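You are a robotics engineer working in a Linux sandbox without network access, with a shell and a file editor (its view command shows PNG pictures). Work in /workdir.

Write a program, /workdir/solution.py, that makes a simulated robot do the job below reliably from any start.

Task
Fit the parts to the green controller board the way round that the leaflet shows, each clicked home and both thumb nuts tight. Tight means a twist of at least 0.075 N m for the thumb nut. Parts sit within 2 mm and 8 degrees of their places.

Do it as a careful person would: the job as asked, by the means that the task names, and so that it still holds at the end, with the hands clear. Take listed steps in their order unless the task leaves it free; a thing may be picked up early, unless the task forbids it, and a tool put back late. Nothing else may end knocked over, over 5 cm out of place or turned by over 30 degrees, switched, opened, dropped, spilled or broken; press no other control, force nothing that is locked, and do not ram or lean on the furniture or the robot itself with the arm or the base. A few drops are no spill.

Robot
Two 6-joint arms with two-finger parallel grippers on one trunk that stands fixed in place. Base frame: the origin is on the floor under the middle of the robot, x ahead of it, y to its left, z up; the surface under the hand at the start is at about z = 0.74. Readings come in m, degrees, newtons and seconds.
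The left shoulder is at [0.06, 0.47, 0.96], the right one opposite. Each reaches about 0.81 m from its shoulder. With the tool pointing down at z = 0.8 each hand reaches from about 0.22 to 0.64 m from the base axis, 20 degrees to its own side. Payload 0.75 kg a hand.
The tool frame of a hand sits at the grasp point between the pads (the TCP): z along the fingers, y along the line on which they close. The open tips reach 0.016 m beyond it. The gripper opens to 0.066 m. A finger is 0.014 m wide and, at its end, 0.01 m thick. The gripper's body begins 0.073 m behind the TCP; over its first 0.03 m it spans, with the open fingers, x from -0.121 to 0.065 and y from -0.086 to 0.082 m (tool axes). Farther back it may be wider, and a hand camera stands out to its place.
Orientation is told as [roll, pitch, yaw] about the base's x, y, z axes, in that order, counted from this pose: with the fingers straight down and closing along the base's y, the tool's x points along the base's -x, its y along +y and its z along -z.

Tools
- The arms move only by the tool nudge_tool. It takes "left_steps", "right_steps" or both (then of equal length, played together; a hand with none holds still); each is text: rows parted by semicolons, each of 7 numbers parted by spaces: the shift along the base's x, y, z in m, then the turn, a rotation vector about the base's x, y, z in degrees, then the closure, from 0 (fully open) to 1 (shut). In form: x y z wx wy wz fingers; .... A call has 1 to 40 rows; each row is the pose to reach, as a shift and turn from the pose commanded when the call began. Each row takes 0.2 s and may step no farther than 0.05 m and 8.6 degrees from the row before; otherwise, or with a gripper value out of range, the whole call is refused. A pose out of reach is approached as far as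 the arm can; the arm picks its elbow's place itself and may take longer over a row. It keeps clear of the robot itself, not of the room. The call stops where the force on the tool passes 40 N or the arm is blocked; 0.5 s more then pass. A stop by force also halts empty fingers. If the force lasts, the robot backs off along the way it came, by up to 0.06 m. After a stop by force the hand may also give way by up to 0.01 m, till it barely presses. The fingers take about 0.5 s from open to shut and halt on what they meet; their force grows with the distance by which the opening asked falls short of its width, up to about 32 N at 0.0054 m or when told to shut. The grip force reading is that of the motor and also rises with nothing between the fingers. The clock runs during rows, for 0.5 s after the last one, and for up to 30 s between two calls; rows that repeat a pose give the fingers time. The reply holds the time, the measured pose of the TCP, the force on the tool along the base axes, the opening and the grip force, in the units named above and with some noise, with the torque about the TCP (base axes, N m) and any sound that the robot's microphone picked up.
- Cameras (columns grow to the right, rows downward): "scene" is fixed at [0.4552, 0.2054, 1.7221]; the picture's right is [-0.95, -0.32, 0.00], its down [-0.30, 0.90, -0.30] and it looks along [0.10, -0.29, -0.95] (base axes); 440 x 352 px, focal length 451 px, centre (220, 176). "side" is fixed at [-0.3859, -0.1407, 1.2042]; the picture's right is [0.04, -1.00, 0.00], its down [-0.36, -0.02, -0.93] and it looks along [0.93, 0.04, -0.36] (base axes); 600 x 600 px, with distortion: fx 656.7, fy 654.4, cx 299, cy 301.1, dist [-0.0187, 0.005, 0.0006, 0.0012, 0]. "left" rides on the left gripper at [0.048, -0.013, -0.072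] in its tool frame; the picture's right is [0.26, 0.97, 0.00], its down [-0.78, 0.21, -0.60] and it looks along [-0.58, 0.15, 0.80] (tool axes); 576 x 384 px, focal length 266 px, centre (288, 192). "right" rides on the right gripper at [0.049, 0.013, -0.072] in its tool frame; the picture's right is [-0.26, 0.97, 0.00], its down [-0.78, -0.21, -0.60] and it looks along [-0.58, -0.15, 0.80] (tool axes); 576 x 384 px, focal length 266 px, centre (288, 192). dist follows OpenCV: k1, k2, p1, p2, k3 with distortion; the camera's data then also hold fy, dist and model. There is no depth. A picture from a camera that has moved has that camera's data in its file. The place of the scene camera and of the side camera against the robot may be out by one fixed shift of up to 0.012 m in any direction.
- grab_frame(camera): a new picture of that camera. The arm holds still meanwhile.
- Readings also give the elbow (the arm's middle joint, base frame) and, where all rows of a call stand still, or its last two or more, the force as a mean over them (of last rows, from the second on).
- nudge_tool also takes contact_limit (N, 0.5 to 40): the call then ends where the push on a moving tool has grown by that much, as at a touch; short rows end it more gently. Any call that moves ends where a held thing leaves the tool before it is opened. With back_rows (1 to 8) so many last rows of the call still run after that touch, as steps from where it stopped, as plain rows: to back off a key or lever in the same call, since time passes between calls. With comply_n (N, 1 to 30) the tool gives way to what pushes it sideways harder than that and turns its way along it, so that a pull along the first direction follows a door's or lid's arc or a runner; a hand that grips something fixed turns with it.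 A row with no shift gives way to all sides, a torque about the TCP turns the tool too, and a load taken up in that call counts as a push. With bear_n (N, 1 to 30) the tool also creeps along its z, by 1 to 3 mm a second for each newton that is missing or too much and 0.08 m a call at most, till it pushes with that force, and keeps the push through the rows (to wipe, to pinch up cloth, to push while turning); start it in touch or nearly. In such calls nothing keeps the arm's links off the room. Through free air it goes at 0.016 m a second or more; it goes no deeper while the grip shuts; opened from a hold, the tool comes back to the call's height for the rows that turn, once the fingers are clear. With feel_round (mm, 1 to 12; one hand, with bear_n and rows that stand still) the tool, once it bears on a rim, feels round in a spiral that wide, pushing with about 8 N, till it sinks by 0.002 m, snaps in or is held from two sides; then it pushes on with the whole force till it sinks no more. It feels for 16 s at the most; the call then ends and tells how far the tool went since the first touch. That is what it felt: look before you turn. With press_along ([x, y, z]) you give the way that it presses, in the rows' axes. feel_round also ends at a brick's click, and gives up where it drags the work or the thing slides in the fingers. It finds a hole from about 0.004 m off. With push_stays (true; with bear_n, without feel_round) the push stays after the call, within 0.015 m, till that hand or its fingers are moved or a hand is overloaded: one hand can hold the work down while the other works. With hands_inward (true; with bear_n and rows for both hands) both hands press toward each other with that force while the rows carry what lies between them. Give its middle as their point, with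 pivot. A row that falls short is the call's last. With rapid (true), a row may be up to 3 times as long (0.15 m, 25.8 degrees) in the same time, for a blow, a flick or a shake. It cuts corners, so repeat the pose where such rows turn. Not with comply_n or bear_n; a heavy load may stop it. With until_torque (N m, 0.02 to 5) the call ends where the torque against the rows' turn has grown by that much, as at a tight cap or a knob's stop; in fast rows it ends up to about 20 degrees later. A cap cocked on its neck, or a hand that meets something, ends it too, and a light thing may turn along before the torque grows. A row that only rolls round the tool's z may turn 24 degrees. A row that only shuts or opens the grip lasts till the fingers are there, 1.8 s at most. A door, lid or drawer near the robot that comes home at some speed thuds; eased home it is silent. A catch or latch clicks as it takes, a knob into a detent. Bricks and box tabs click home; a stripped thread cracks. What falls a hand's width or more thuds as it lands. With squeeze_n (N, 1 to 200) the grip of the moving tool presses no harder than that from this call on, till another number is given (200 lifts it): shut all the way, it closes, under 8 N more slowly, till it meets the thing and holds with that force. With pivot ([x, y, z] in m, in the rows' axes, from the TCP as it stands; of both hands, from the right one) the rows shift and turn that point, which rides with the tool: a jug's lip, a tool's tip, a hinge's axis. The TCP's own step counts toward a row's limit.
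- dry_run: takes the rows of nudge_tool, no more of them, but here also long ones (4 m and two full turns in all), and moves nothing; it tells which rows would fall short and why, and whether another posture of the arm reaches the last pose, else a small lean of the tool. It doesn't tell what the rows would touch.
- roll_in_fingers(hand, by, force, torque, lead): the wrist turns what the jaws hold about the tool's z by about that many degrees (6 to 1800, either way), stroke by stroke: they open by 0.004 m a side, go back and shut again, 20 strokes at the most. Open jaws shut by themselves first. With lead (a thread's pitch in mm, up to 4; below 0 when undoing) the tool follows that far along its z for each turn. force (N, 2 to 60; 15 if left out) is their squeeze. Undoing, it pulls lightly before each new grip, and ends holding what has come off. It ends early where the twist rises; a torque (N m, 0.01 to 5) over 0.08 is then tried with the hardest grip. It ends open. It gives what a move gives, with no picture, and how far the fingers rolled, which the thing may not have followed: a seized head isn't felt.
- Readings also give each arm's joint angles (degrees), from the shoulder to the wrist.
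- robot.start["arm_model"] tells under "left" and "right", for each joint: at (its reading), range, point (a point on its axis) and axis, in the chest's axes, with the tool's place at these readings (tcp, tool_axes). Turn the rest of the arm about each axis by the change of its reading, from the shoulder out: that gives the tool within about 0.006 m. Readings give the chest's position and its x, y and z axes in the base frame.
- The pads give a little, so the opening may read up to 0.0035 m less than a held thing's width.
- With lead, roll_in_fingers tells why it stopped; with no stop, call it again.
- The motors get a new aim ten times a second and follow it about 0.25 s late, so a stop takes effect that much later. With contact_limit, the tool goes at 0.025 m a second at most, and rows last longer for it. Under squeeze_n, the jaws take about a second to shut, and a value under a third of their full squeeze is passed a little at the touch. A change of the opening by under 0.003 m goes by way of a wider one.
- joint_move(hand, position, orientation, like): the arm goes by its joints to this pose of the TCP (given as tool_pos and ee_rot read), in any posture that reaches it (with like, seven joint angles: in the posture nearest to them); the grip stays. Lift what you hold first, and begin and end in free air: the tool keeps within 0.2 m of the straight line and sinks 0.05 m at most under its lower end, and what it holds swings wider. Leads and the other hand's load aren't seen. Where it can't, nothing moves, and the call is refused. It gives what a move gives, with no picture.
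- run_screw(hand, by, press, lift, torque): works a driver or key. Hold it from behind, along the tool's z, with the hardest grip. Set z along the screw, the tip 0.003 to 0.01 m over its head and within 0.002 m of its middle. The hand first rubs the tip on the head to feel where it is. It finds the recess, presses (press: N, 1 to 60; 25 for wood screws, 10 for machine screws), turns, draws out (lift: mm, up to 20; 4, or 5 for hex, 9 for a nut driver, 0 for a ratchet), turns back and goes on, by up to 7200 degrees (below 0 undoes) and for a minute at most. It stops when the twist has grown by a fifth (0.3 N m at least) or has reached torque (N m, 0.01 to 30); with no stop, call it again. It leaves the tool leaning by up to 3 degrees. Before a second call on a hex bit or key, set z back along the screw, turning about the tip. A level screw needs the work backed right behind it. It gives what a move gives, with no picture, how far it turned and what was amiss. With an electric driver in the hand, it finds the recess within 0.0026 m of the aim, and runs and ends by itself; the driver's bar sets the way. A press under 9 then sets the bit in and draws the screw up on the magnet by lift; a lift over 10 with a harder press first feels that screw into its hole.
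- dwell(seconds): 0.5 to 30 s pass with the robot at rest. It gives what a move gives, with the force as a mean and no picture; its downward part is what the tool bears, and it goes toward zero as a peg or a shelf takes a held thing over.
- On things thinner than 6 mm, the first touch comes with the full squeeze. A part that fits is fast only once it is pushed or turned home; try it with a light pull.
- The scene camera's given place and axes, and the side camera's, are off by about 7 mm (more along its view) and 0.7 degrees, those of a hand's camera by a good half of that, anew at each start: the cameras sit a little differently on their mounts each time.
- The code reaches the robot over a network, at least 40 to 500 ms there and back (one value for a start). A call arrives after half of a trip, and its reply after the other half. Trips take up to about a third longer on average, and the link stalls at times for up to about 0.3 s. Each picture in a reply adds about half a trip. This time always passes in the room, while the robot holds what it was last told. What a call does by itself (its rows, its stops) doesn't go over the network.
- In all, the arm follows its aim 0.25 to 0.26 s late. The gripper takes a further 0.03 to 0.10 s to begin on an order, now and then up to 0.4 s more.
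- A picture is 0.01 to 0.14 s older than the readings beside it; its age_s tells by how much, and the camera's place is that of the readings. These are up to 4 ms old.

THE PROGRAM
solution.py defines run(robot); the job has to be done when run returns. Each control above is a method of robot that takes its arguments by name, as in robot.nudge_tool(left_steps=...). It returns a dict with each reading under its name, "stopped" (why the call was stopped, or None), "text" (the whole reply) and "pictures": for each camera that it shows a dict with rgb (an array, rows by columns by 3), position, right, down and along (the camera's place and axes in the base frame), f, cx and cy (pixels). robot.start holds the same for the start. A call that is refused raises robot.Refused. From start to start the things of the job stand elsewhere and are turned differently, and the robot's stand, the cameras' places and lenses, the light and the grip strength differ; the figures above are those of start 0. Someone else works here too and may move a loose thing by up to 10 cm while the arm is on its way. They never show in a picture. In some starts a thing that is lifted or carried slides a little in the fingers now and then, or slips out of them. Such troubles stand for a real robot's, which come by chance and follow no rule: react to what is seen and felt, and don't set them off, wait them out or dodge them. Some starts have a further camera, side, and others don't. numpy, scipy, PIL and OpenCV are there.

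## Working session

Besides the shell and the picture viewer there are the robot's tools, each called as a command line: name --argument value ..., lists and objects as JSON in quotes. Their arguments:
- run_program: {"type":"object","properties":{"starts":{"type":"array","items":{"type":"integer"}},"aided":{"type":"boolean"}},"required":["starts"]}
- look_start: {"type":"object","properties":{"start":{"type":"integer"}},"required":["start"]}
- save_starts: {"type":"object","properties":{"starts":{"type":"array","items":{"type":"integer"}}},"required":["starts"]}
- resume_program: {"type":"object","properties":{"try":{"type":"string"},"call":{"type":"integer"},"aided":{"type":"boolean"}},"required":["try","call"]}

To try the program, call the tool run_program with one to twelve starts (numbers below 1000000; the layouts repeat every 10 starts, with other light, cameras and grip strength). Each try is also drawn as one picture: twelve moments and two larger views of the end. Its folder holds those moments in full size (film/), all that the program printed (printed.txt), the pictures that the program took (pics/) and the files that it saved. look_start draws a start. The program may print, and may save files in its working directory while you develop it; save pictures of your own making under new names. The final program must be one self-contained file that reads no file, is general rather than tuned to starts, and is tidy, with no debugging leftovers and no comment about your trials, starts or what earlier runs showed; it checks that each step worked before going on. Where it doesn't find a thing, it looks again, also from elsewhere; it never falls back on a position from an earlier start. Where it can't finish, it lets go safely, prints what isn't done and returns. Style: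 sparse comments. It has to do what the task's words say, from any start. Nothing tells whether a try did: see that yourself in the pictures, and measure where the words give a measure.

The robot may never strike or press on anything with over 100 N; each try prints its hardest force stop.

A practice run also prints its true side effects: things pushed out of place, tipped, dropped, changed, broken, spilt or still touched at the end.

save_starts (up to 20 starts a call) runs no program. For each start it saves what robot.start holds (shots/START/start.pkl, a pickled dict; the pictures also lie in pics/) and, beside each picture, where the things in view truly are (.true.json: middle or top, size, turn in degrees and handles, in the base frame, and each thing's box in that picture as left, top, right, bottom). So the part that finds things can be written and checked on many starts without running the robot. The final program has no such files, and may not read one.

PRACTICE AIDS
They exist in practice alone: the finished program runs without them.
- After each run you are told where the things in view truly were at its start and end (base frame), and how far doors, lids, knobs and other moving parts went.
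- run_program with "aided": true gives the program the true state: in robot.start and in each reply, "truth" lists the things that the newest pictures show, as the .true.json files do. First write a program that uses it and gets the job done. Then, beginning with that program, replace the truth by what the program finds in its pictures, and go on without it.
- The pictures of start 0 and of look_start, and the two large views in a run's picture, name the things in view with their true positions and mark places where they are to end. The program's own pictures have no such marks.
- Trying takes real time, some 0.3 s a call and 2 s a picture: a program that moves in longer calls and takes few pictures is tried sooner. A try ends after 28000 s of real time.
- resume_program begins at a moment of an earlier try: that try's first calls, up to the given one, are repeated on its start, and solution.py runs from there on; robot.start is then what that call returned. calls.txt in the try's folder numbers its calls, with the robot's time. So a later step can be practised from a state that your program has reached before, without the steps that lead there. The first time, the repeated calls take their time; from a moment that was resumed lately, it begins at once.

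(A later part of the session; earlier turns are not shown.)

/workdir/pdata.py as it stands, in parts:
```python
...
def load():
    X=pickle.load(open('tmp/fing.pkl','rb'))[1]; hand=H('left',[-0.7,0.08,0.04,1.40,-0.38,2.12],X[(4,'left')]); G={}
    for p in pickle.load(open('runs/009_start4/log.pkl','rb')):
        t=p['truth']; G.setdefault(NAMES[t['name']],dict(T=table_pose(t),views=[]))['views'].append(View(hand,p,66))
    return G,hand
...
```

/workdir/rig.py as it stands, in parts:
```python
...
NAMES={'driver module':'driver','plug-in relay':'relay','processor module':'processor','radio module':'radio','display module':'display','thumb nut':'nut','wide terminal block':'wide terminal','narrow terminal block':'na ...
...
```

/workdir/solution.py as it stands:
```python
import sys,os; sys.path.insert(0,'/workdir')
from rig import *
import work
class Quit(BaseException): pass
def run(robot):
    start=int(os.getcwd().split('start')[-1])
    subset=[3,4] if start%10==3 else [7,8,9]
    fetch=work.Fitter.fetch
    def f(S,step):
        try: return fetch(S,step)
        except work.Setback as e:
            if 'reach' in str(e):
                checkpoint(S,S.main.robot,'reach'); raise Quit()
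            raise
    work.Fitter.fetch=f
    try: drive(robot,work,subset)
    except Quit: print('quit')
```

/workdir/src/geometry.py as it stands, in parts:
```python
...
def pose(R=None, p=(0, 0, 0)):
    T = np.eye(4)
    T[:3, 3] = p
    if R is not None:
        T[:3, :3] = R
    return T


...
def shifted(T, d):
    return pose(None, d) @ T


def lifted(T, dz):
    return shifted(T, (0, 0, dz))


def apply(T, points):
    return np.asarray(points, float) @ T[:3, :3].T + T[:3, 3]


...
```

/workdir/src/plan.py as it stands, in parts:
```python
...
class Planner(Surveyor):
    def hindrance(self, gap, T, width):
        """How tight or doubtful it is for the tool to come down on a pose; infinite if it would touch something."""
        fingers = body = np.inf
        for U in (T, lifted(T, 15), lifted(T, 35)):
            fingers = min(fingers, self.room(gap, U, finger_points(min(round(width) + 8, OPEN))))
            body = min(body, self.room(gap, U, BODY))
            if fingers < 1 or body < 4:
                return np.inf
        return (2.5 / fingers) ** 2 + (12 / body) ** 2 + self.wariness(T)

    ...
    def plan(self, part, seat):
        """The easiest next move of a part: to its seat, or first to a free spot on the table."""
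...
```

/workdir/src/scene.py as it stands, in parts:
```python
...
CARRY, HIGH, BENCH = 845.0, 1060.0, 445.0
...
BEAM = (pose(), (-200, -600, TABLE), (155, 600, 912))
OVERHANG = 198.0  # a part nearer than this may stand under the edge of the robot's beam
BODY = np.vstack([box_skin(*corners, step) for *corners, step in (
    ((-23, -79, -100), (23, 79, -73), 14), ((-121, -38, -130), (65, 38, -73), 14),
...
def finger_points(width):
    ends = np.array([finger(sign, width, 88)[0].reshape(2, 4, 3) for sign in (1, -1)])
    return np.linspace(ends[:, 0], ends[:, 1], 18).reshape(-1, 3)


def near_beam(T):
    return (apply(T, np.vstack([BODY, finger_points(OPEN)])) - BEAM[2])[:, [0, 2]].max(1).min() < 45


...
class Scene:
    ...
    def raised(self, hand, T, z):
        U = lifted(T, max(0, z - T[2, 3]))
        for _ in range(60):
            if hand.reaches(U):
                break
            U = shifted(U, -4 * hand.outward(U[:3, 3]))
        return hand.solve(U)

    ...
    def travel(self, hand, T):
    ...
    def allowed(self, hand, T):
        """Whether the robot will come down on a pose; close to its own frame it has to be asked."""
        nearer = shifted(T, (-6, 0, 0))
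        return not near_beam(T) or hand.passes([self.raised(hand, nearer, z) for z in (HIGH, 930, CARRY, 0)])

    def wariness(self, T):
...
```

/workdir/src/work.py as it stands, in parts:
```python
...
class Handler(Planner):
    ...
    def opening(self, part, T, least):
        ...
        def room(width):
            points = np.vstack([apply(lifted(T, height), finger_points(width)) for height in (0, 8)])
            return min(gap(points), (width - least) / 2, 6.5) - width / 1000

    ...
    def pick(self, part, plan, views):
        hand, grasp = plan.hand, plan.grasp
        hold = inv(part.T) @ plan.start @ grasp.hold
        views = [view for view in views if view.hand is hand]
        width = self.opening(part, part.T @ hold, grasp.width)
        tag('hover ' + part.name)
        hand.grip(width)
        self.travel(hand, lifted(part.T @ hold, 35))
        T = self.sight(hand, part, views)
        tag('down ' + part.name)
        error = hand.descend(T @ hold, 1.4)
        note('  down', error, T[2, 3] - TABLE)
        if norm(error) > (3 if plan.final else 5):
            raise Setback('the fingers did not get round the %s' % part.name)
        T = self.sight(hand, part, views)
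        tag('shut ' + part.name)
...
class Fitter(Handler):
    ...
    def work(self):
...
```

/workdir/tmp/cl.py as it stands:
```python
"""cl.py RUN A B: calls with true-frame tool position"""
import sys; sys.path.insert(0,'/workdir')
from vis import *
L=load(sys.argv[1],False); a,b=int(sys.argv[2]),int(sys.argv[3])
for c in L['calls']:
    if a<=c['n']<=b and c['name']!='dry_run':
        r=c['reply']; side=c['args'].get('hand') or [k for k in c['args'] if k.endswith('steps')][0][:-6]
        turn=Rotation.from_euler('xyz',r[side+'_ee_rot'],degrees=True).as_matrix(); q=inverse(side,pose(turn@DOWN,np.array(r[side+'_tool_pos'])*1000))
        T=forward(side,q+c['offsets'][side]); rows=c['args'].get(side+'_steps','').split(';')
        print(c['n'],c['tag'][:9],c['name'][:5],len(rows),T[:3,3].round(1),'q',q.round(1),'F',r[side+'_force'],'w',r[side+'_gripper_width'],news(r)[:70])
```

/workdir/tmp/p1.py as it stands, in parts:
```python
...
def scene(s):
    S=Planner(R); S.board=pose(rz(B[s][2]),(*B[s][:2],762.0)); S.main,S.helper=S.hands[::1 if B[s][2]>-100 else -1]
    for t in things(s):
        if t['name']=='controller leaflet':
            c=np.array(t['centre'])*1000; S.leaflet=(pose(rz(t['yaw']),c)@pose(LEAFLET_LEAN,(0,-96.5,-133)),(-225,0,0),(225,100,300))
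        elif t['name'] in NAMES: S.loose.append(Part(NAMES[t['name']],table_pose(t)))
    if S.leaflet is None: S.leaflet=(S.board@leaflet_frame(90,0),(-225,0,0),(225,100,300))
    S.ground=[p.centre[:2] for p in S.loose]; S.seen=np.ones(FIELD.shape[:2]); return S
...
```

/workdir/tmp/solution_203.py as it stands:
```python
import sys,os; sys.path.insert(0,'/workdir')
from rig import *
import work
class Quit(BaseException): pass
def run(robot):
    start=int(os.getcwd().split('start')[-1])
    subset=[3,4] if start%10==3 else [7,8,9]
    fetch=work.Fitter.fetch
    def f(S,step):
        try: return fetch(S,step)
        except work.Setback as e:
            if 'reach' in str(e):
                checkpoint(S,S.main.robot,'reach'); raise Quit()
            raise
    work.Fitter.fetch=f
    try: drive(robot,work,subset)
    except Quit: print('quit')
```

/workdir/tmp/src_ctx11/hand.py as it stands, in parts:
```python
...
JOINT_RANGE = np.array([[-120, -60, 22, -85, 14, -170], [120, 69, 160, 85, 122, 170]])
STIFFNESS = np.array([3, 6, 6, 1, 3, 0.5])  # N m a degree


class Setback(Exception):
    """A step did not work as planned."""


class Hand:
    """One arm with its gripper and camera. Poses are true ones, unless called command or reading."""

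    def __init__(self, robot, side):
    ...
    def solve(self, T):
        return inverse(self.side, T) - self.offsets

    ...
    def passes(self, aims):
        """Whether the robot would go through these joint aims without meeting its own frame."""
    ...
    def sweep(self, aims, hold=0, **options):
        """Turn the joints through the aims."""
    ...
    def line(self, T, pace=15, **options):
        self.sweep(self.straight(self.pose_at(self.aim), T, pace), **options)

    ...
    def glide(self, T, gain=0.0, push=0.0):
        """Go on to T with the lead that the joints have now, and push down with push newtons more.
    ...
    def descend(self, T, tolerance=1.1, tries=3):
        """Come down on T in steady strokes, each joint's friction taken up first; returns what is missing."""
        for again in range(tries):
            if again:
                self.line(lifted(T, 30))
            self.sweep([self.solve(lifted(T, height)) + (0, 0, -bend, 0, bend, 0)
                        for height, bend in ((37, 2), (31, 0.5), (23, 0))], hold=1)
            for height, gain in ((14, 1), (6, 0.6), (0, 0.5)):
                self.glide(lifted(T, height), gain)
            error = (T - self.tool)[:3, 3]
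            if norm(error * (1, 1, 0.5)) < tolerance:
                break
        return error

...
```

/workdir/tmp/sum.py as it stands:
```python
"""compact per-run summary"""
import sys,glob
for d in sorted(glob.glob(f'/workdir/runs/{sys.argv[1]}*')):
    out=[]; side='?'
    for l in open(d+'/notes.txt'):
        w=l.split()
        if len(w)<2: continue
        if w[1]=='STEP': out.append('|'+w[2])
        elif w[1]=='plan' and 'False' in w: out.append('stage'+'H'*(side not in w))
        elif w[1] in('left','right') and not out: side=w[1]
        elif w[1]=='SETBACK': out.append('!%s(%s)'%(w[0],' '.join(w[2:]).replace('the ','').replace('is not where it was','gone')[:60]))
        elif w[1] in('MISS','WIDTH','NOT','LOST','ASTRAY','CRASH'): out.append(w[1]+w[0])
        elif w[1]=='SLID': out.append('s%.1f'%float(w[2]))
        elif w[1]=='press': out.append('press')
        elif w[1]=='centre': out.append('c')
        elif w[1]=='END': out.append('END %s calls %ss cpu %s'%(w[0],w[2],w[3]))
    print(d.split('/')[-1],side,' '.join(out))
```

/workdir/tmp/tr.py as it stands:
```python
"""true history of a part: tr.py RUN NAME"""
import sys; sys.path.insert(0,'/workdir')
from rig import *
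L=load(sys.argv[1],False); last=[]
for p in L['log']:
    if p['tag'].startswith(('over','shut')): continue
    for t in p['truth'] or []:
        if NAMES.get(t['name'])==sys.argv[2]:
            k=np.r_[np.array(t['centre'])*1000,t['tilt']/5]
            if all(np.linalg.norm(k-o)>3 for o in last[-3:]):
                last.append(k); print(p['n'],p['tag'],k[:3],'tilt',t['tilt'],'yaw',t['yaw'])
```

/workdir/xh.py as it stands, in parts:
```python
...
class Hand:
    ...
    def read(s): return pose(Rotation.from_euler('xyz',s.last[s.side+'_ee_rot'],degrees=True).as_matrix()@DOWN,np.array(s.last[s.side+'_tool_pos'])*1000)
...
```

```bash
cd /workdir; cp tmp/solution_built1.py solution.py; cat runs/036_start203/notes.txt | cut -c1-200; grep -A60 "STEP 8" runs/036_start204/notes.txt | grep -v "sight\|hand\|False$" | cut -c1-110; python - <<'EOF'
from vis import *
L=load('036_start203',False)
for c in L['calls']:
    if c['name']=='dry_run' and c['n']>100: print(c['n'],c['reply']['text'][:330].replace('\n',' / '))
EOF
```

```text
40 right [0.0 -0.3 0.5 3.3 1.4 -3.4] [1.7 3.8 -2.6 -0.0 0.1 -0.0] [464.9 -180.8 762.0] -134
56 nut:296 pro:677 nut:246 fus:246 rel:768 wid:280 rel:511 rad:261 dri:91 nar:178 dri:79 dis:688 dri:129 rel:314
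56 STEP 3 relay
75 inspect relay 492 0.74 [0.7 0.6 -1.4] 0.00 [295.7 -75.9 755.3]
79 plan relay right True 0.77 -6.00 [295.7 -75.9 755.3]
84   sight 489 0.72 [0.3 -0.7 1.0]
88   down [-0.5 -0.1 -0.3] 0.72
89   sight 562 0.74 [-0.1 0.2 0.3]
90   width -1.30 0.47 -1.33
91   hand 367 0.69 -0.10
94   hand 387 0.76 -0.00
94   board 31 [-0.1 0.1 0.8 -0.1 -0.2 0.0]
98   over [0.3 0.3 0.7] (0, 0)
99     in [0.6 0.3 5.3] 6.40
100     0 [0.4 0.5 3.0] 10 False
101     5 [0.4 0.4 2.0] 9.70 False
102     5 [0.3 -0.0 -0.0] 10 True
105 STEP 4 relay
126 inspect relay 352 0.61 [1.1 0.7 -0.9] 0.00 [182.1 -314.9 755.3]
138 plan relay right False inf None [182.1 -314.9 755.3]
140 END 199 50
78 STEP 8 nut
83 inspect nut 250 0.71 [-0.2 -0.2 0.0] 0.00 [363.2 278.8 746.6]
83 plan nut left True 0.45 -0.00 [363.2 278.8 746.6]
90   down [0.5 -0.3 -0.2] 0.12
92   width -1.30 -0.38 -40
96   board 54 [-0.3 -0.0 -0.0 0.0 -0.0 -0.0]
100   over [-0.0 0.6 0.3] (0, 0)
101     in [-0.6 0.7 0.7] 5.20
106     pull -0.22 -6.90
107     pull -0.13 -11
108     pull -0.03 -17
115   placed 1.30 0.68 [0.0 -0.4]
115   strokes 0.00 [-32.3 50.2 60.7 -1.3 69.5 -2.6] -150 150
125   centre [-0.3 -0.1 -0.5]
127    grip 16 [-0.1 1.1 0.2]
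129       300 False 150 0.00
133    grip 15 [0.5 0.2 0.2]
135       600 False 150 -0.02
139    grip 16 [0.1 1.1 0.1]
141       900 False 150 -0.03
145    grip 16 [0.4 1.1 0.1]
147       1200 False 150 0.01
151    grip 16 [0.1 1.4 0.3]
153       1500 False 150 0.00
157    grip 15 [-0.0 0.9 0.3]
159       1800 False 150 0.02
163    grip 16 [-0.0 0.9 0.5]
167       2078 False 128 -0.01
171    grip 16 [0.4 0.5 -0.3]
174       2114 True -114 0.00
177    grip 16 [0.2 0.7 -0.3]
180 STEP 9 nut
185 inspect nut 245 0.85 [-0.0 -0.4 0.0] 0.00 [371.8 157.7 746.6]
185 plan nut left True 1.02 3.00 [371.8 157.7 746.6]
194   down [-0.4 0.1 0.0] 0.33
196   width -1.30 -0.37 -40
200   board 48 [0.2 0.2 -0.9 0.3 0.0 0.1]
204   over [-0.8 -0.3 -0.5] (0, 0)
205     in [-0.1 0.6 0.9] 9.10
208     pull -0.54 -8.90
209     pull -0.44 -14
216   placed 1.29 0.63 [-0.8 -0.7]
216   strokes 1.50 [-37.7 59.4 42.7 -1.3 76.8 -2.6] -150 150
236   centre [1.1 -0.9 2.0]
238    grip 16 [-0.1 1.1 -1.0]
240       300 False 150 0.06
244    grip 16 [0.2 0.4 0.5]
246       600 False 150 0.02
250    grip 16 [-0.2 1.0 1.5]
252       900 False 150 0.04
256    grip 16 [-0.3 1.4 0.9]
107 right hand would fall short: row 30, 31, 32, 33, 34, 35, 36, 37, 38, 39, 40 (row 30: the arm would meet the robot's body; short by 0.009 m and 0.0 degrees; no clear posture reaches the last pose from here; it does with the tool turned by [-12.0, 4.0, 8.0] degrees about the base axes)
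108 right hand would fall short: row 30, 31, 32, 33, 34, 35, 36, 37, 38, 39, 40 (row 30: the arm would meet the robot's body; short by 0.005 m and 0.0 degrees; another posture of the arm reaches the last pose)
109 right hand would fall short: row 29, 30, 31, 32, 33, 34, 35, 36, 37, 38, 39, 40 (row 29: the arm would meet the robot's body; short by 0.005 m and 0.0 degrees; no clear posture reaches the last pose from here)
110 right hand would fall short: row 29, 30, 31, 32, 33, 34, 35, 36, 37, 38, 39, 40 (row 29: the arm would meet the robot's body; short by 0.006 m and 0.0 degrees; another posture of the arm reaches the last pose)
111 right hand would fall short: row 30, 31, 32, 33, 34, 35, 36, 37, 38, 39, 40 (row 30: the arm would meet the robot's body; short by 0.006 m and 0.0 degrees; another posture of the arm reaches the last pose)
112 right hand would fall short: row 30, 31, 32, 33, 34, 35, 36, 37, 38, 39, 40 (row 30: the arm would meet the robot's body; short by 0.011 m and 0.0 degrees; another posture of the arm reaches the last pose)
113 right hand would fall short: row 29, 30, 31, 32, 33, 34, 35, 36, 37, 38, 39, 40 (row 29: the arm would meet the robot's body; short by 0.008 m and 0.0 degrees; no clear posture reaches the last pose from here; it does with the tool turned by [2.0, 13.0, -7.0] degrees about the base axes)
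114 right hand would fall short: row 30, 31, 32, 33, 34, 35, 36, 37, 38, 39, 40 (row 30: the arm would meet the robot's body; short by 0.006 m and 0.0 degrees; another posture of the arm reaches the last pose)
115 right hand would fall short: row 29, 30, 31, 32, 33, 34, 35, 36, 37, 38, 39, 40 (row 29: the arm would meet the robot's body; short by 0.01 m and 0.0 degrees; another posture of the arm reaches the last pose)
116 right hand would fall short: row 29, 30, 31, 32, 33, 34, 35, 36, 37, 38, 39, 40 (row 29: the arm would meet the robot's body; short by 0.004 m and 0.0 degrees; no clear posture reaches the last pose from here; it does with the tool turned by [-12.0, 5.0, 8.0] degrees about the base axes)
117 right hand would fall short: row 29, 30, 31, 32, 33, 34, 35, 36, 37, 38, 39, 40 (row 29: the arm would meet the robot's body; short by 0.01 m and 0.0 degrees; no clear posture reaches the last pose from here; it does with the tool turned by [-9.0, 4.0, 12.0] degrees about the base axes)
118 left hand would fall short: row 30, 31, 32, 33, 34, 35, 36, 37, 38, 39, 40 (row 30: the arm would meet the robot's body; short by 0.009 m and 0.0 degrees; no clear posture reaches the last pose from here)
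119 left hand would fall short: row 30, 31, 32, 33, 34, 35, 36, 37, 38, 39, 40 (row 30: the arm would meet the robot's body; short by 0.008 m and 0.0 degrees; no clear posture reaches the last pose from here)
120 left hand would fall short: row 30, 31, 32, 33, 34, 35, 36, 37, 38, 39, 40 (row 30: the arm would meet the robot's body; short by 0.009 m and 0.0 degrees; no clear posture reaches the last pose from here)
121 left hand would fall short: row 30, 31, 32, 33, 34, 35, 36, 37, 38, 39, 40 (row 30: the arm would meet the robot's body; short by 0.006 m and 0.0 degrees; no clear posture reaches the last pose from here)
122 every row is in reach
123 every row is in reach
127 right hand would fall short: row 29, 30, 31, 32, 33, 34, 35, 36, 37, 38, 39, 40 (row 29: the arm would meet the robot's body; short by 0.005 m and 0.0 degrees; no clear posture reaches the last pose from here)
128 right hand would fall short: row 30, 31, 32, 33, 34, 35, 36, 37, 38, 39, 40 (row 30: the arm would meet the robot's body; short by 0.005 m and 0.0 degrees; another posture of the arm reaches the last pose)
129 right hand would fall short: row 29, 30, 31, 32, 33, 34, 35, 36, 37, 38, 39, 40 (row 29: the arm would meet the robot's body; short by 0.005 m and 0.0 degrees; no clear posture reaches the last pose from here)
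130 right hand would fall short: row 29, 30, 31, 32, 33, 34, 35, 36, 37, 38, 39, 40 (row 29: the arm would meet the robot's body; short by 0.005 m and 0.0 degrees; no clear posture reaches the last pose from here)
131 right hand would fall short: row 30, 31, 32, 33, 34, 35, 36, 37, 38, 39, 40 (row 30: the arm would meet the robot's body; short by 0.01 m and 0.0 degrees; another posture of the arm reaches the last pose)
132 right hand would fall short: row 29, 30, 31, 32, 33, 34, 35, 36, 37, 38, 39, 40 (row 29: the arm would meet the robot's body; short by 0.003 m and 0.0 degrees; another posture of the arm reaches the last pose)
133 right hand would fall short: row 29, 30, 31, 32, 33, 34, 35, 36, 37, 38, 39, 40 (row 29: the arm would meet the robot's body; short by 0.005 m and 0.0 degrees; no clear posture reaches the last pose from here)
134 right hand would fall short: row 30, 31, 32, 33, 34, 35, 36, 37, 38, 39, 40 (row 30: the arm would meet the robot's body; short by 0.005 m and 0.0 degrees; another posture of the arm reaches the last pose)
135 right hand would fall short: row 29, 30, 31, 32, 33, 34, 35, 36, 37, 38, 39, 40 (row 29: the arm would meet the robot's body; short by 0.005 m and 0.0 degrees; no clear posture reaches the last pose from here)
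136 right hand would fall short: row 29, 30, 31, 32, 33, 34, 35, 36, 37, 38, 39, 40 (row 29: the arm would meet the robot's body; short by 0.005 m and 0.0 degrees; no clear posture reaches the last pose from here)
137 right hand would fall short: row 30, 31, 32, 33, 34, 35, 36, 37, 38, 39, 40 (row 30: the arm would meet the robot's body; short by 0.01 m and 0.0 degrees; another posture of the arm reaches the last pose)
138 right hand would fall short: row 29, 30, 31, 32, 33, 34, 35, 36, 37, 38, 39, 40 (row 29: the arm would meet the robot's body; short by 0.003 m and 0.0 degrees; another posture of the arm reaches the last pose)
139 every row is in reach
```

```bash
cd /workdir; python - <<'EOF'
def sub(path,a,b):
    s=open(path).read(); assert s.count(a)==1,(path,a,s.count(a)); open(path,'w').write(s.replace(a,b))
H='src/hand.py'; S='src/scene.py'; W='src/work.py'; P='src/plan.py'
sub(S,"OVERHANG = 198.0  # a part nearer than this may stand under the edge of the robot's beam\n","")
sub(H,"""STIFFNESS = np.array([3, 6, 6, 1, 3, 0.5])  # N m a degree

""","""STIFFNESS = np.array([3, 6, 6, 1, 3, 0.5])  # N m a degree
OVERHANG = 198.0  # a part nearer than this may stand under the edge of the robot's beam


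def backed(T, height):
    \"\"\"The tool's pose this much higher on its way to T, which runs along the fingers under the beam's edge.\"\"\"
    slant = T[:2, 2] / T[2, 2] * (T[0, 3] < OVERHANG and T[0, 2] < 0)
    return shifted(T, (*slant * min(height, 50), height))

""")
sub(H,"""                self.line(lifted(T, 30))
            self.sweep([self.solve(lifted(T, height)) +""","""                self.line(backed(T, 30))
            self.sweep([self.solve(backed(T, height)) +""")
sub(H,"self.glide(lifted(T, height), gain)","self.glide(backed(T, height), gain)")
sub(S,"U = lifted(T, max(0, z - T[2, 3]))","U = backed(T, max(0, z - T[2, 3]))")
sub(S,"""        nearer = shifted(T, (-6, 0, 0))
        return not near_beam(T) or hand.passes([self.raised(hand, nearer, z) for z in (HIGH, 930, CARRY, 0)])
""","""        if not near_beam(T):
            return True
        way = [lifted(backed(T, 35), max(0, z - T[2, 3] - 35)) for z in (HIGH, 930, CARRY, 0)] + [T]
        return hand.passes([self.raised(hand, shifted(U, (-6, 0, 0)), 0) for U in way])
""")
sub(W,"self.travel(hand, lifted(part.T @ hold, 35))","self.travel(hand, backed(part.T @ hold, 35))")
sub(W,"apply(lifted(T, height), finger_points(width))","apply(backed(T, height), finger_points(width))")
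sub(P,"for U in (T, lifted(T, 15), lifted(T, 35)):","for U in (T, backed(T, 15), backed(T, 35)):")
EOF
grep -n "allowed\|raised" src/*.py | cut -c1-170
```

```text
src/plan.py:128:                if cost < best.cost and self.allowed(hand, places[i] @ grasp.hold):
src/plan.py:154:            if self.allowed(hand, tools[i]):
src/plan.py:203:                if cost < best.cost and self.allowed(hand, A) and self.allowed(self.main, B):
src/scene.py:93:    def raised(self, hand, T, z):
src/scene.py:114:        over = [[self.raised(hand, U, z) for U in (A, T)] for z in (CARRY, 870, 930, HIGH)]
src/scene.py:143:            hand.line(hand.pose_at(self.raised(hand, hand.tool, CARRY)))
src/scene.py:157:    def allowed(self, hand, T):
src/scene.py:162:        return hand.passes([self.raised(hand, shifted(U, (-6, 0, 0)), 0) for U in way])
src/scene.py:188:            if hand.reaches(T) and self.room(gap, T, points) > 16 and gap(sight) > 14 and self.allowed(hand, T):
src/work.py:151:        self.travel(hand, hand.pose_at(self.raised(hand, place @ inv(hand.load.T), CARRY)))
```

```bash
cd /workdir; sed -i 's/subset=\[3,4\] if/subset=[3,4,13] if/' tmp/solution_203.py; cp tmp/solution_203.py solution.py
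```

```text
(no output)
```

run_program --starts '[203,213,223,233]' --aided true

```text
start 203: the program ran to its end; ended at 412 s after 267 calls; force stops 0; side effects: none; picture: runs/037_start203/film.png
truly, at the start (base frame, m): driver module middle [0.516, 0.002, 0.751], turned -172.0 degrees; driver module middle [0.365, -0.158, 0.751], turned 116.0 degrees; driver module middle [0.51, 0.122, 0.751], turned -176.0 degrees; plug-in relay middle [0.31, -0.084, 0.755], turned -23.0 degrees; plug-in relay middle [0.193, -0.32, 0.755], turned -32.0 degrees; processor module middle [0.651, -0.075, 0.747], turned 86.0 degrees; radio module middle [0.274, -0.293, 0.751], turned -55.0 degrees; wide terminal block middle [0.345, -0.254, 0.751], turned -11.0 degrees; narrow terminal block middle [0.303, -0.171, 0.751], turned 22.0 degrees; cartridge fuse middle [0.262, -0.16, 0.751], turned 163.0 degrees; display module middle [0.421, -0.071, 0.748], turned -129.0 degrees; thumb nut middle [0.252, -0.26, 0.746], turned -27.0 degrees; thumb nut middle [0.397, -0.027, 0.746], turned -155.0 degrees; push-on knob middle [0.21, -0.13, 0.748], turned -39.0 degrees; controller leaflet middle [0.563, -0.387, 0.873], turned -144.0 degrees; mailer leaflet middle [0.204, -0.809, 0.873], turned -135.0 degrees
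truly, at the end (base frame, m): driver module middle [0.516, 0.002, 0.751], turned -172.0 degrees; driver module middle [0.365, -0.158, 0.751], turned 116.0 degrees; driver module middle [0.51, 0.122, 0.751], turned -176.0 degrees; plug-in relay middle [0.481, -0.254, 0.781], turned -135.0 degrees; plug-in relay middle [0.448, -0.287, 0.781], turned -136.0 degrees; processor module middle [0.651, -0.075, 0.747], turned 86.0 degrees; radio module middle [0.274, -0.293, 0.751], turned -55.0 degrees; wide terminal block middle [0.323, -0.314, 0.747], turned 18.0 degrees; narrow terminal block middle [0.303, -0.171, 0.751], turned 22.0 degrees; cartridge fuse middle [0.262, -0.16, 0.751], turned 163.0 degrees; display module middle [0.421, -0.071, 0.748], turned -129.0 degrees; thumb nut middle [0.252, -0.26, 0.746], turned -27.0 degrees; thumb nut middle [0.397, -0.027, 0.746], turned -155.0 degrees; push-on knob middle [0.389, -0.212, 0.778], turned 11.0 degrees; controller leaflet middle [0.563, -0.387, 0.873], turned -144.0 degrees
Not done: the driver at (-84, 47); it is not fast.
Not done: the driver at (-44, 47); it is not fast.
Not done: the driver at (-4, 47); it is not fast.
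Not done: the processor at (-72, 2); it is not fast.
Not done: the radio at (-16, 2); it is not fast.
Not done: the display at (62, -2); it is not fast.
Not done: the nut at (29, -2); it is not fast.
Not done: the nut at (95, -2); it is not fast.
Not done: the wide terminal at (-82, -48); it is not fast.
Not done: the narrow terminal at (-34, -48); it is not fast.
Not done: the fuse at (18, -48); it is not fast.

start 213: the program ran to its end; ended at 386 s after 261 calls; force stops 0; side effects: none; picture: runs/037_start213/film.png
truly, at the start (base frame, m): driver module middle [0.516, 0.002, 0.751], turned -172.0 degrees; driver module middle [0.365, -0.158, 0.751], turned 116.0 degrees; driver module middle [0.51, 0.122, 0.751], turned -176.0 degrees; plug-in relay middle [0.31, -0.084, 0.755], turned -23.0 degrees; plug-in relay middle [0.193, -0.32, 0.755], turned -32.0 degrees; processor module middle [0.651, -0.075, 0.747], turned 86.0 degrees; radio module middle [0.274, -0.293, 0.751], turned -55.0 degrees; wide terminal block middle [0.345, -0.254, 0.751], turned -11.0 degrees; narrow terminal block middle [0.303, -0.171, 0.751], turned 22.0 degrees; cartridge fuse middle [0.262, -0.16, 0.751], turned 163.0 degrees; display module middle [0.421, -0.071, 0.748], turned -129.0 degrees; thumb nut middle [0.252, -0.26, 0.746], turned -27.0 degrees; thumb nut middle [0.397, -0.027, 0.746], turned -155.0 degrees; push-on knob middle [0.21, -0.13, 0.748], turned -39.0 degrees; controller leaflet middle [0.563, -0.387, 0.873], turned -144.0 degrees; mailer leaflet middle [0.204, -0.809, 0.873], turned -135.0 degrees
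truly, at the end (base frame, m): driver module middle [0.516, 0.002, 0.751], turned -172.0 degrees; driver module middle [0.365, -0.158, 0.751], turned 116.0 degrees; driver module middle [0.51, 0.122, 0.751], turned -176.0 degrees; plug-in relay middle [0.481, -0.254, 0.78], turned -136.0 degrees; plug-in relay middle [0.449, -0.287, 0.78], turned -136.0 degrees; processor module middle [0.651, -0.075, 0.747], turned 86.0 degrees; radio module middle [0.274, -0.293, 0.751], turned -55.0 degrees; wide terminal block middle [0.345, -0.254, 0.751], turned -11.0 degrees; narrow terminal block middle [0.303, -0.171, 0.751], turned 22.0 degrees; cartridge fuse middle [0.262, -0.16, 0.751], turned 163.0 degrees; display module middle [0.421, -0.071, 0.748], turned -129.0 degrees; thumb nut middle [0.252, -0.26, 0.746], turned -27.0 degrees; thumb nut middle [0.397, -0.027, 0.746], turned -155.0 degrees; push-on knob middle [0.389, -0.212, 0.778], turned 8.0 degrees; controller leaflet middle [0.563, -0.387, 0.873], turned -144.0 degrees
Not done: the driver at (-84, 47); it is not fast.
Not done: the driver at (-44, 47); it is not fast.
Not done: the driver at (-4, 47); it is not fast.
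Not done: the processor at (-72, 2); it is not fast.
Not done: the radio at (-16, 2); it is not fast.
Not done: the display at (62, -2); it is not fast.
Not done: the nut at (29, -2); it is not fast.
Not done: the nut at (95, -2); it is not fast.
Not done: the wide terminal at (-82, -48); it is not fast.
Not done: the narrow terminal at (-34, -48); it is not fast.
Not done: the fuse at (18, -48); it is not fast.

start 223: the program ran to its end; ended at 426 s after 286 calls; force stops 0; side effects: none; picture: runs/037_start223/film.png
truly, at the start (base frame, m): driver module middle [0.516, 0.002, 0.751], turned -172.0 degrees; driver module middle [0.365, -0.158, 0.751], turned 116.0 degrees; driver module middle [0.51, 0.122, 0.751], turned -176.0 degrees; plug-in relay middle [0.31, -0.084, 0.755], turned -23.0 degrees; plug-in relay middle [0.193, -0.32, 0.755], turned -32.0 degrees; processor module middle [0.651, -0.075, 0.747], turned 86.0 degrees; radio module middle [0.274, -0.293, 0.751], turned -55.0 degrees; wide terminal block middle [0.345, -0.254, 0.751], turned -11.0 degrees; narrow terminal block middle [0.303, -0.171, 0.751], turned 22.0 degrees; cartridge fuse middle [0.262, -0.16, 0.751], turned 163.0 degrees; display module middle [0.421, -0.071, 0.748], turned -129.0 degrees; thumb nut middle [0.252, -0.26, 0.746], turned -27.0 degrees; thumb nut middle [0.397, -0.027, 0.746], turned -155.0 degrees; push-on knob middle [0.21, -0.13, 0.748], turned -39.0 degrees; controller leaflet middle [0.563, -0.387, 0.873], turned -144.0 degrees; mailer leaflet middle [0.204, -0.809, 0.873], turned -135.0 degrees
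truly, at the end (base frame, m): driver module middle [0.516, 0.002, 0.751], turned -172.0 degrees; driver module middle [0.365, -0.158, 0.751], turned 116.0 degrees; driver module middle [0.51, 0.122, 0.751], turned -176.0 degrees; plug-in relay middle [0.481, -0.255, 0.78], turned -135.0 degrees; plug-in relay middle [0.449, -0.287, 0.78], turned -135.0 degrees; processor module middle [0.651, -0.075, 0.747], turned 86.0 degrees; radio module middle [0.274, -0.293, 0.751], turned -55.0 degrees; wide terminal block middle [0.345, -0.254, 0.751], turned -11.0 degrees; narrow terminal block middle [0.303, -0.171, 0.751], turned 22.0 degrees; cartridge fuse middle [0.262, -0.16, 0.751], turned 163.0 degrees; display module middle [0.421, -0.071, 0.748], turned -129.0 degrees; thumb nut middle [0.252, -0.26, 0.746], turned -27.0 degrees; thumb nut middle [0.397, -0.027, 0.746], turned -155.0 degrees; push-on knob middle [0.389, -0.212, 0.778], turned 8.0 degrees; controller leaflet middle [0.563, -0.387, 0.873], turned -144.0 degrees
Not done: the driver at (-84, 47); it is not fast.
Not done: the driver at (-44, 47); it is not fast.
Not done: the driver at (-4, 47); it is not fast.
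Not done: the processor at (-72, 2); it is not fast.
Not done: the radio at (-16, 2); it is not fast.
Not done: the display at (62, -2); it is not fast.
Not done: the nut at (29, -2); it is not fast.
Not done: the nut at (95, -2); it is not fast.
Not done: the wide terminal at (-82, -48); it is not fast.
Not done: the narrow terminal at (-34, -48); it is not fast.
Not done: the fuse at (18, -48); it is not fast.

start 233: the program ran to its end; ended at 367 s after 243 calls; force stops 0; side effects: none; picture: runs/037_start233/film.png
truly, at the start (base frame, m): driver module middle [0.516, 0.002, 0.751], turned -172.0 degrees; driver module middle [0.365, -0.158, 0.751], turned 116.0 degrees; driver module middle [0.51, 0.122, 0.751], turned -176.0 degrees; plug-in relay middle [0.31, -0.084, 0.755], turned -23.0 degrees; plug-in relay middle [0.193, -0.32, 0.755], turned -32.0 degrees; processor module middle [0.651, -0.075, 0.747], turned 86.0 degrees; radio module middle [0.274, -0.293, 0.751], turned -55.0 degrees; wide terminal block middle [0.345, -0.254, 0.751], turned -11.0 degrees; narrow terminal block middle [0.303, -0.171, 0.751], turned 22.0 degrees; cartridge fuse middle [0.262, -0.16, 0.751], turned 163.0 degrees; display module middle [0.421, -0.071, 0.748], turned -129.0 degrees; thumb nut middle [0.252, -0.26, 0.746], turned -27.0 degrees; thumb nut middle [0.397, -0.027, 0.746], turned -155.0 degrees; push-on knob middle [0.21, -0.13, 0.748], turned -39.0 degrees; controller leaflet middle [0.563, -0.387, 0.873], turned -144.0 degrees; mailer leaflet middle [0.204, -0.809, 0.873], turned -135.0 degrees
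truly, at the end (base frame, m): driver module middle [0.516, 0.002, 0.751], turned -172.0 degrees; driver module middle [0.365, -0.158, 0.751], turned 116.0 degrees; driver module middle [0.51, 0.122, 0.751], turned -176.0 degrees; plug-in relay middle [0.481, -0.255, 0.78], turned -135.0 degrees; plug-in relay middle [0.449, -0.287, 0.78], turned -135.0 degrees; processor module middle [0.651, -0.075, 0.747], turned 86.0 degrees; radio module middle [0.274, -0.293, 0.751], turned -55.0 degrees; wide terminal block middle [0.345, -0.254, 0.751], turned -11.0 degrees; narrow terminal block middle [0.303, -0.171, 0.751], turned 22.0 degrees; cartridge fuse middle [0.262, -0.16, 0.751], turned 163.0 degrees; display module middle [0.421, -0.071, 0.748], turned -129.0 degrees; thumb nut middle [0.252, -0.26, 0.746], turned -27.0 degrees; thumb nut middle [0.397, -0.027, 0.746], turned -155.0 degrees; push-on knob middle [0.389, -0.212, 0.778], turned 8.0 degrees; controller leaflet middle [0.563, -0.387, 0.873], turned -144.0 degrees
Not done: the driver at (-84, 47); it is not fast.
Not done: the driver at (-44, 47); it is not fast.
Not done: the driver at (-4, 47); it is not fast.
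Not done: the processor at (-72, 2); it is not fast.
Not done: the radio at (-16, 2); it is not fast.
Not done: the display at (62, -2); it is not fast.
Not done: the nut at (29, -2); it is not fast.
Not done: the nut at (95, -2); it is not fast.
Not done: the wide terminal at (-82, -48); it is not fast.
Not done: the narrow terminal at (-34, -48); it is not fast.
Not done: the fuse at (18, -48); it is not fast.
```

```bash
cd /workdir; cp tmp/solution_built1.py solution.py; python tmp/sum.py 037; python tmp/tr.py 037_start203 "wide terminal" | tail -8; for s in 203 213 223 233; do echo == $s; grep -A14 "STEP 4" runs/037_start$s/notes.txt | grep "plan\|down\|width\|SETB\|sight" | cut -c1-100;  grep -A14 "STEP 13" runs/037_start$s/notes.txt | grep "plan\| down\|width\|SETB" | cut -c1-100; done
```

```text
037_start203 right |3 |4 stage |13 END 267 calls 412s cpu 73
037_start213 right |3 |4 !122(relay gone) stage |13 END 261 calls 386s cpu 62
037_start223 right |3 |4 stage |13 END 286 calls 426s cpu 110
037_start233 right |3 |4 stage |13 !194(knob gone) END 243 calls 367s cpu 54
6  [ 345. -254.  751.] tilt 0 yaw -11.0
169 inspect relay [ 323. -314.  747.] tilt 90 yaw 18.0
== 203
139 plan relay right False 11 -33 [182.6 -314.9 755.3]
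144   sight 383 0.67 [-0.1 -0.3 -1.4]
148   down [-0.8 -0.2 0.6] 0.35
149   sight 337 0.68 [-0.1 0.2 -0.2]
150   width -9.82 0.14 27
160   set down [0.9 1.8 0.6]
169 plan relay right True 0.44 -6.00 [291.8 -223.8 755.3]
174   sight 559 0.82 [-0.7 -0.5 0.8]
188   down [-0.4 0.9 0.3] 0.84
189   sight 566 0.82 [0.4 0.1 0.1]
238 plan knob right True 1.96 -24 [195.5 -124.2 748.5]
247   down [0.7 -0.3 -0.4] -0.40
249   width -1.50 -0.23 0.00
== 213
122 SETBACK the relay is not where it was
141 plan relay right False 11 -33 [182.2 -315.7 755.3]
146   sight 343 0.61 [-0.3 0.1 0.2]
150   down [-0.1 -0.7 0.2] 0.45
151   sight 238 0.64 [0.4 0.5 -0.4]
152   width -9.82 0.24 25
162   set down [1.8 0.3 0.8]
188 plan relay right True 0.45 -6.00 [288.9 -216.1 755.3]
232 plan knob right True 1.96 -24 [196.3 -124.7 748.5]
241   down [1.1 0.5 0.4] -0.45
243   width -1.10 0.14 0.00
== 223
119 plan relay right False 11 -33 [181.7 -315.5 755.3]
124   sight 394 0.67 [-0.0 0.4 -0.3]
128   down [-0.4 -0.4 0.2] -0.00
129   sight 324 0.68 [0.3 0.2 0.1]
130   width -10 0.05 25
140   set down [1.1 0.9 0.7]
164 plan relay right True 0.44 -6.00 [290.3 -220.7 755.3]
169   sight 537 0.80 [-0.4 0.1 0.2]
173   down [-0.8 0.1 0.2] 0.23
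252 plan knob right True 1.96 -24 [195.7 -124.8 748.5]
261   down [0.3 1.2 0.1] 0.49
263   width -1.40 0.58 0.00
== 233
111 plan relay right False 11 -33 [182.7 -314.6 755.3]
116   sight 387 0.65 [0.3 -0.1 -0.6]
120   down [-0.3 0.2 -0.3] -0.55
121   sight 253 0.66 [-0.3 0.1 -0.2]
122   width -10 -0.39 26
131   set down [0.9 0.4 -0.1]
148 plan relay right True 0.51 -6.00 [291.4 -223.1 755.3]
154   sight 516 0.81 [-0.6 0.1 0.1]
158   down [0.1 0.3 0.7] 0.67
159   sight 553 0.82 [0.2 -0.4 0.2]
194 SETBACK the knob is not where it was
214 plan knob right True 1.96 -24 [196.1 -123.2 748.5]
223   down [0.5 -0.2 -0.3] 0.49
225   width -1.40 0.53 0.00
```

```bash
cd /workdir; python tmp/cl.py 037_start203 150 169 | cut -c1-170; python - <<'EOF'
from vis import *
L=load('037_start203',False)
for p in L['log']:
    if 140<p['n']<175: print(p['n'],p['tag'],[(t['name'],t['centre']) for t in p['truth'] if 'wide' in t['name'] or 'relay' in t['name']])
EOF
```

```text
150 shut rela nudge 3 [ 189.1 -315.2  765.8] q [ 31.3  23.3 135.6  21.4  50.   19.5] F [3.1, 0.0, 5.4] w 0.0121 
152 shut rela nudge 6 [ 219.8 -314.1  770.7] q [ 28.4  24.4 130.2  18.5  54.   19.9] F [-7.6, -3.6, 3.0] w 0.0121 
153 shut rela nudge 7 [ 221.4 -314.4  843.2] q [ 28.3  11.4 129.   15.7  67.4  25.4] F [-1.4, 0.1, -8.2] w 0.0121 
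155 carry nudge 13 [ 293.7 -231.6  845.9] q [ 27.4   8.1 133.6  50.2  39.3  67.9] F [7.5, 3.8, -4.4] w 0.012 
157 over rela nudge 5 [ 293.2 -229.6  790.5] q [ 27.8  18.6 134.8  63.9  33.   51.8] F [3.1, 1.1, 3.8] w 0.012 
158 over rela nudge 3 [ 291.8 -230.4  780.9] q [ 27.9  20.4 134.8  66.1  32.4  48.6] F [1.7, 0.4, 4.4] w 0.012 
159 over rela nudge 3 [ 292.8 -231.7  771.8] q [ 27.7  22.2 134.8  68.5  31.5  45.7] F [-1.0, -1.2, 4.2] w 0.012 
160 over rela nudge 3 [ 292.2 -232.1  766.1] q [ 27.7  23.4 134.8  70.1  31.2  44.2] F [-2.9, -2.1, 6.3] w 0.012 
161 over rela nudge 3 [ 292.8 -231.5  765.7] q [ 27.7  23.5 134.8  70.8  31.2  43.3] F [-5.6, -3.5, 11.7] w 0.012 
162 over rela nudge 3 [ 292.9 -231.4  765.8] q [ 27.7  23.5 134.7  70.6  31.2  43.6] F [-0.1, -1.0, 0.7] w 0.012 
163 over rela nudge 3 [ 293.3 -231.5  765.8] q [ 27.6  23.5 134.7  70.6  31.2  43.4] F [0.2, -0.8, -0.4] w 0.0257 
164 over rela nudge 4 [ 293.2 -232.3  794.5] q [ 27.6  17.6 134.9  62.   33.2  53.2] F [5.7, 4.6, -8.1] w 0.0257 
165 free nudge 5 [ 295.2 -233.   844.1] q [ 27.5   8.1 133.8  49.9  38.2  68.2] F [-1.1, -0.1, -8.7] w 0.0257 
166 inspect r nudge 16 [ 314.  -235.4  845.5] q [ 42.6  12.1 118.7  -2.9  47.8  29.3] F [-8.1, -7.4, -0.1] w 0.0257 
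167 inspect r nudge 6 [ 314.3 -236.5  811.4] q [ 42.7  16.6 120.5  -3.7  41.2  29.7] F [2.8, 1.3, 5.3] w 0.0257 
168 inspect r nudge 3 [ 313.6 -237.1  809.7] q [ 42.7  16.8 120.6  -3.8  41.1  29.7] F [-0.5, 0.0, 2.6] w 0.066 
144 hover relay [('plug-in relay', [0.481, -0.254, 0.781]), ('plug-in relay', [0.193, -0.32, 0.755]), ('wide terminal block', [0.345, -0.254, 0.751])]
149 down relay [('plug-in relay', [0.481, -0.254, 0.781]), ('plug-in relay', [0.193, -0.32, 0.755]), ('wide terminal block', [0.345, -0.254, 0.751])]
151 shut relay [('plug-in relay', [0.481, -0.254, 0.781]), ('plug-in relay', [0.192, -0.32, 0.756]), ('wide terminal block', [0.345, -0.254, 0.751])]
156 over relay [('plug-in relay', [0.481, -0.254, 0.781]), ('plug-in relay', [0.304, -0.232, 0.836]), ('wide terminal block', [0.345, -0.254, 0.751])]
169 inspect relay [('plug-in relay', [0.481, -0.254, 0.781]), ('plug-in relay', [0.303, -0.231, 0.755]), ('wide terminal block', [0.323, -0.314, 0.747])]
174 hover relay [('plug-in relay', [0.481, -0.254, 0.781]), ('plug-in relay', [0.303, -0.231, 0.755]), ('wide terminal block', [0.323, -0.314, 0.747])]
```

```bash
cd /workdir; python - <<'EOF'
import glob,re
for d in sorted(glob.glob('runs/03[2346]_*')):
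    cur=[];out=[]
    for l in open(d+'/notes.txt'):
        w=l.split()
        if len(w)==5 and w[2] in('True','False') and l.split(' ',1)[1].startswith('      '):
            if float(w[1])>1800: cur.append('%s%s@%s'%(w[1],'T' if w[2]=='True' else '',int(float(w[3]))))
        elif len(w)>1 and w[1]=='SETBACK' and cur: cur.append('!')
        elif len(w)>1 and w[1] in('STEP','END') and cur: out.append(' '.join(cur)); cur=[]
    print(d[5:],' | '.join(out))
EOF
```

```text
032_start80 2100@150 2116T@-134 | 2099@149 2103T@-146
032_start81 2083@133 2093T@-141 | 2100@150 2105T@-145
032_start82 2100@150 2118T@-132 | 2100@150 2112T@-138
032_start83 2064@114 2113T@-101 | 2073@123 2078T@-145
032_start84 2100@150 2164@-86 2202T@-112 | 2096@146 2100T@-146
032_start85 2100@150 2153T@-97 | 2100@150 2105T@-145
032_start86 2100@150 2104T@-146 | 2100@150 2138T@-112
032_start87 2100@150 2104T@-146 | 2100@150 2103T@-147
032_start88 2100@150 2191@-59 2310@-31 2315T@-145 | 2100@150 2107T@-143
032_start89 2087@137 2102T@-135 | 2100@150 2112T@-138
033_start103 2100@150 2113T@-137 | 2100@150 2104T@-146
033_start113 2100@150 2104T@-146 | 2100@150 2104T@-146
033_start90 2085@135 2099T@-136 | 2071@121 2080T@-141
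033_start91 2100@150 2107T@-143 | 2100@150 2400@150 2497@-53 2563@-84 2622T@-91
033_start92 2081@131 2098T@-133 | 2100@150 2128T@-122
033_start93 2066@116 2094T@-122 | 2100@150 2156T@-94
033_start94 2100@150 2162@-88 2221T@-90 | 1848T@-102
033_start95 2100@150 2109T@-141 | 2082@132 2089T@-143
033_start96 2100@150 2114T@-136
033_start97 2079@129 2111T@-119 | 2100@150 2123T@-127 ! 2127T@-146
033_start98 2100@150 2104T@-146 | 2080@130 2091T@-139
033_start99 2100@150 2149T@-101 | 2100@150 2149T@-101
034_start100 2100@150 2119T@-131 | 2100@150 2105T@-145
034_start101 2100@150 2108T@-142 ! 2116T@-142 | 2098@148 2127T@-121
034_start102 2100@150 2115T@-135 | 2100@150 2106T@-144
034_start104 2079@129 2115T@-114 | 2100@150 2153T@-97
034_start105 2100@150 2108T@-142 | 2100@150 2107T@-143
034_start106 2100@150 2105T@-145
034_start107 2100@150 2107T@-143 | 2100@150 2106T@-144 ! 2115T@-141
034_start108 2100@150 2107T@-143 | 2100@150 2120T@-130
034_start109 2086@136 2134T@-101 | 2100@150 2118T@-132
034_start116 2100@150 2150T@-100 | 2100@150 2164@-86 2169T@-145
034_start117 2100@150 2106T@-144 | 2100@150 2122T@-128
034_start126 2100@150 2103T@-147 | 2100@150 2105T@-145
036_start203 
036_start204 2078@128 2114T@-114 | 2095@145 2099T@-146
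```

```bash
cd /workdir; cat tmp/p1.py; python - <<'EOF'
from vis import *
import json,glob
B={4:(523,202.8,-90),5:(523,202.8,-90),7:(523,202.8,-90),0:(513,-227,-135),1:(513,-227,-135),2:(513,-227,-135),8:(513,-227,-135),3:(477.6,-191.4,-135),6:(583.7,-156,-135),9:(548,-191,-135)}
for s in range(10):
    th={}
    for f in glob.glob(f'shots/{s}/pics/*.true.json')+glob.glob(f'shots/{s+10}/pics/*.true.json'):
        j=json.load(open(f)); j=j if isinstance(j,list) else j.get('things',j)
        for t in j:
            c=t.get('centre') or t.get('middle')
            if c: th[(t['name'],round(c[0],2),round(c[1],2))]=t
    b=pose(rz(B[s][2]),(*B[s][:2],762))
    P=np.array([apply(inv(b),np.array(t['centre'])*1000)[:2] for k,t in th.items() if k[0] in NAMES]); W=np.array([t['centre'][:2] for k,t in th.items() if k[0] in NAMES])*1000
    lf=[(apply(inv(b),np.array(t['centre'])*1000)[:2].round(),t['yaw']-B[s][2]) for k,t in th.items() if k[0]=='controller leaflet']
    d=np.min([norm(W-SHOULDER[h][:2],axis=1) for h in SHOULDER],0)
    print(s,len(P),'boardframe',P.min(0).round(),P.max(0).round(),'world',W.min(0).round(),W.max(0).round(),'span',d.min().round(),d.max().round(),'r',norm(W,axis=1).min().round(),norm(W,axis=1).max().round(),lf[:1])
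EOF
```

```text
import sys; sys.path.insert(0,'/workdir'); sys.path.insert(0,'/workdir/tmp')
from vis import *
from plan import *
from lay import things
B={0:(513,-227,-135),1:(513,-227,-135),2:(513,-227,-135),3:(477.6,-191.4,-135),4:(523,202.8,-90),5:(523,202.8,-90),6:(583.7,-156,-135),7:(523,202.8,-90),8:(513,-227,-135),9:(548,-191,-135)}
SEATS=[('driver',-84,47,2.5),('driver',-44,47,2.5),('driver',-4,47,2.5),('relay',42,47,2.5),('relay',88,47,2.5),('processor',-72,2,2.5),('radio',-16,2,2.5),('display',62,-2,2.5),('nut',29,-2,17),('nut',95,-2,17),('wide terminal',-82,-48,0),('narrow terminal',-34,-48,0),('fuse',18,-48,0),('knob',78,-48,7)]
class R:
    start=pickle.load(open('/workdir/shots/0/start.pkl','rb'))
    def dry_run(**k): R.dry+=1; return {'text':''}
    dry=0
def scene(s):
    S=Planner(R); S.board=pose(rz(B[s][2]),(*B[s][:2],762.0)); S.main,S.helper=S.hands[::1 if B[s][2]>-100 else -1]
    for t in things(s):
        if t['name']=='controller leaflet':
            c=np.array(t['centre'])*1000; S.leaflet=(pose(rz(t['yaw']),c)@pose(LEAFLET_LEAN,(0,-96.5,-133)),(-225,0,0),(225,100,300))
        elif t['name'] in NAMES: S.loose.append(Part(NAMES[t['name']],table_pose(t)))
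    if S.leaflet is None: S.leaflet=(S.board@leaflet_frame(90,0),(-225,0,0),(225,100,300))
    S.ground=[p.centre[:2] for p in S.loose]; S.seen=np.ones(FIELD.shape[:2]); return S
if __name__=='__main__':
  for s in map(int,sys.argv[1:]):
    S=scene(s); t0=time.time(); out=[]
    for name,*p in SEATS:
        seat=S.board@pose(None,p)
        for k in range(3):
            c=[(S.plan(q,seat),q) for q in S.loose if q.name==name]
            if not c: out.append(name+' absent'); break
            pl,q=min(c,key=lambda c:c[0].cost)
            out.append('%s%s:%.1f/%d%s'%('' if pl.final else pl.hand.side[0].upper()+'>',name[:3],pl.cost,lean_of(pl.grasp.hold) if pl.grasp else 0,' @%s'%q.centre[:2].round() if pl.cost>20 else ''))
            if pl.cost==np.inf: S.loose.remove(q); break
            q.T=pl.goal
            if pl.final: S.loose.remove(q); S.placed[len(S.placed)]=q; break
    print(s,'%.0fs'%(time.time()-t0),' '.join(out),R.dry,flush=True)
0 14 boardframe [-255. -230.] [205. -28.] world [ 285. -352.] [626.  48.] span 311.0 722.0 r 346.0 626.0 [(array([-95., 230.]), -16.0)]
1 14 boardframe [-269. -227.] [249.  18.] world [ 291. -370.] [629. 124.] span 264.0 698.0 r 322.0 632.0 [(array([ 63., 182.]), 2.0)]
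2 14 boardframe [-264. -250.] [303.  47.] world [ 259. -463.] [674.  89.] span 261.0 701.0 r 288.0 687.0 [(array([123., 231.]), -6.0)]
3 14 boardframe [-245. -233.] [292.  40.] world [ 193. -320.] [651. 122.] span 200.0 711.0 r 247.0 655.0 [(array([ 78., 199.]), -9.0)]
4 14 boardframe [-282. -225.] [259.   7.] world [298. -56.] [530. 485.] span 281.0 626.0 r 329.0 703.0 []
5 14 boardframe [-301. -225.] [263. -27.] world [298. -60.] [496. 504.] span 256.0 611.0 r 379.0 670.0 []
6 14 boardframe [-248. -241.] [322.  36.] world [ 285. -345.] [646. 133.] span 286.0 676.0 r 323.0 660.0 [(array([ 95., 181.]), 1.0)]
7 14 boardframe [-288. -217.] [264.   7.] world [306. -61.] [530. 491.] span 249.0 577.0 r 329.0 711.0 []
8 14 boardframe [-246. -258.] [168.  36.] world [ 317. -356.] [663. 111.] span 363.0 711.0 r 330.0 675.0 [(array([ 97., 210.]), -16.0)]
9 14 boardframe [-244. -255.] [220.  29.] world [ 309. -328.] [613.  95.] span 335.0 672.0 r 318.0 619.0 [(array([ -1., 221.]), -3.0)]
```

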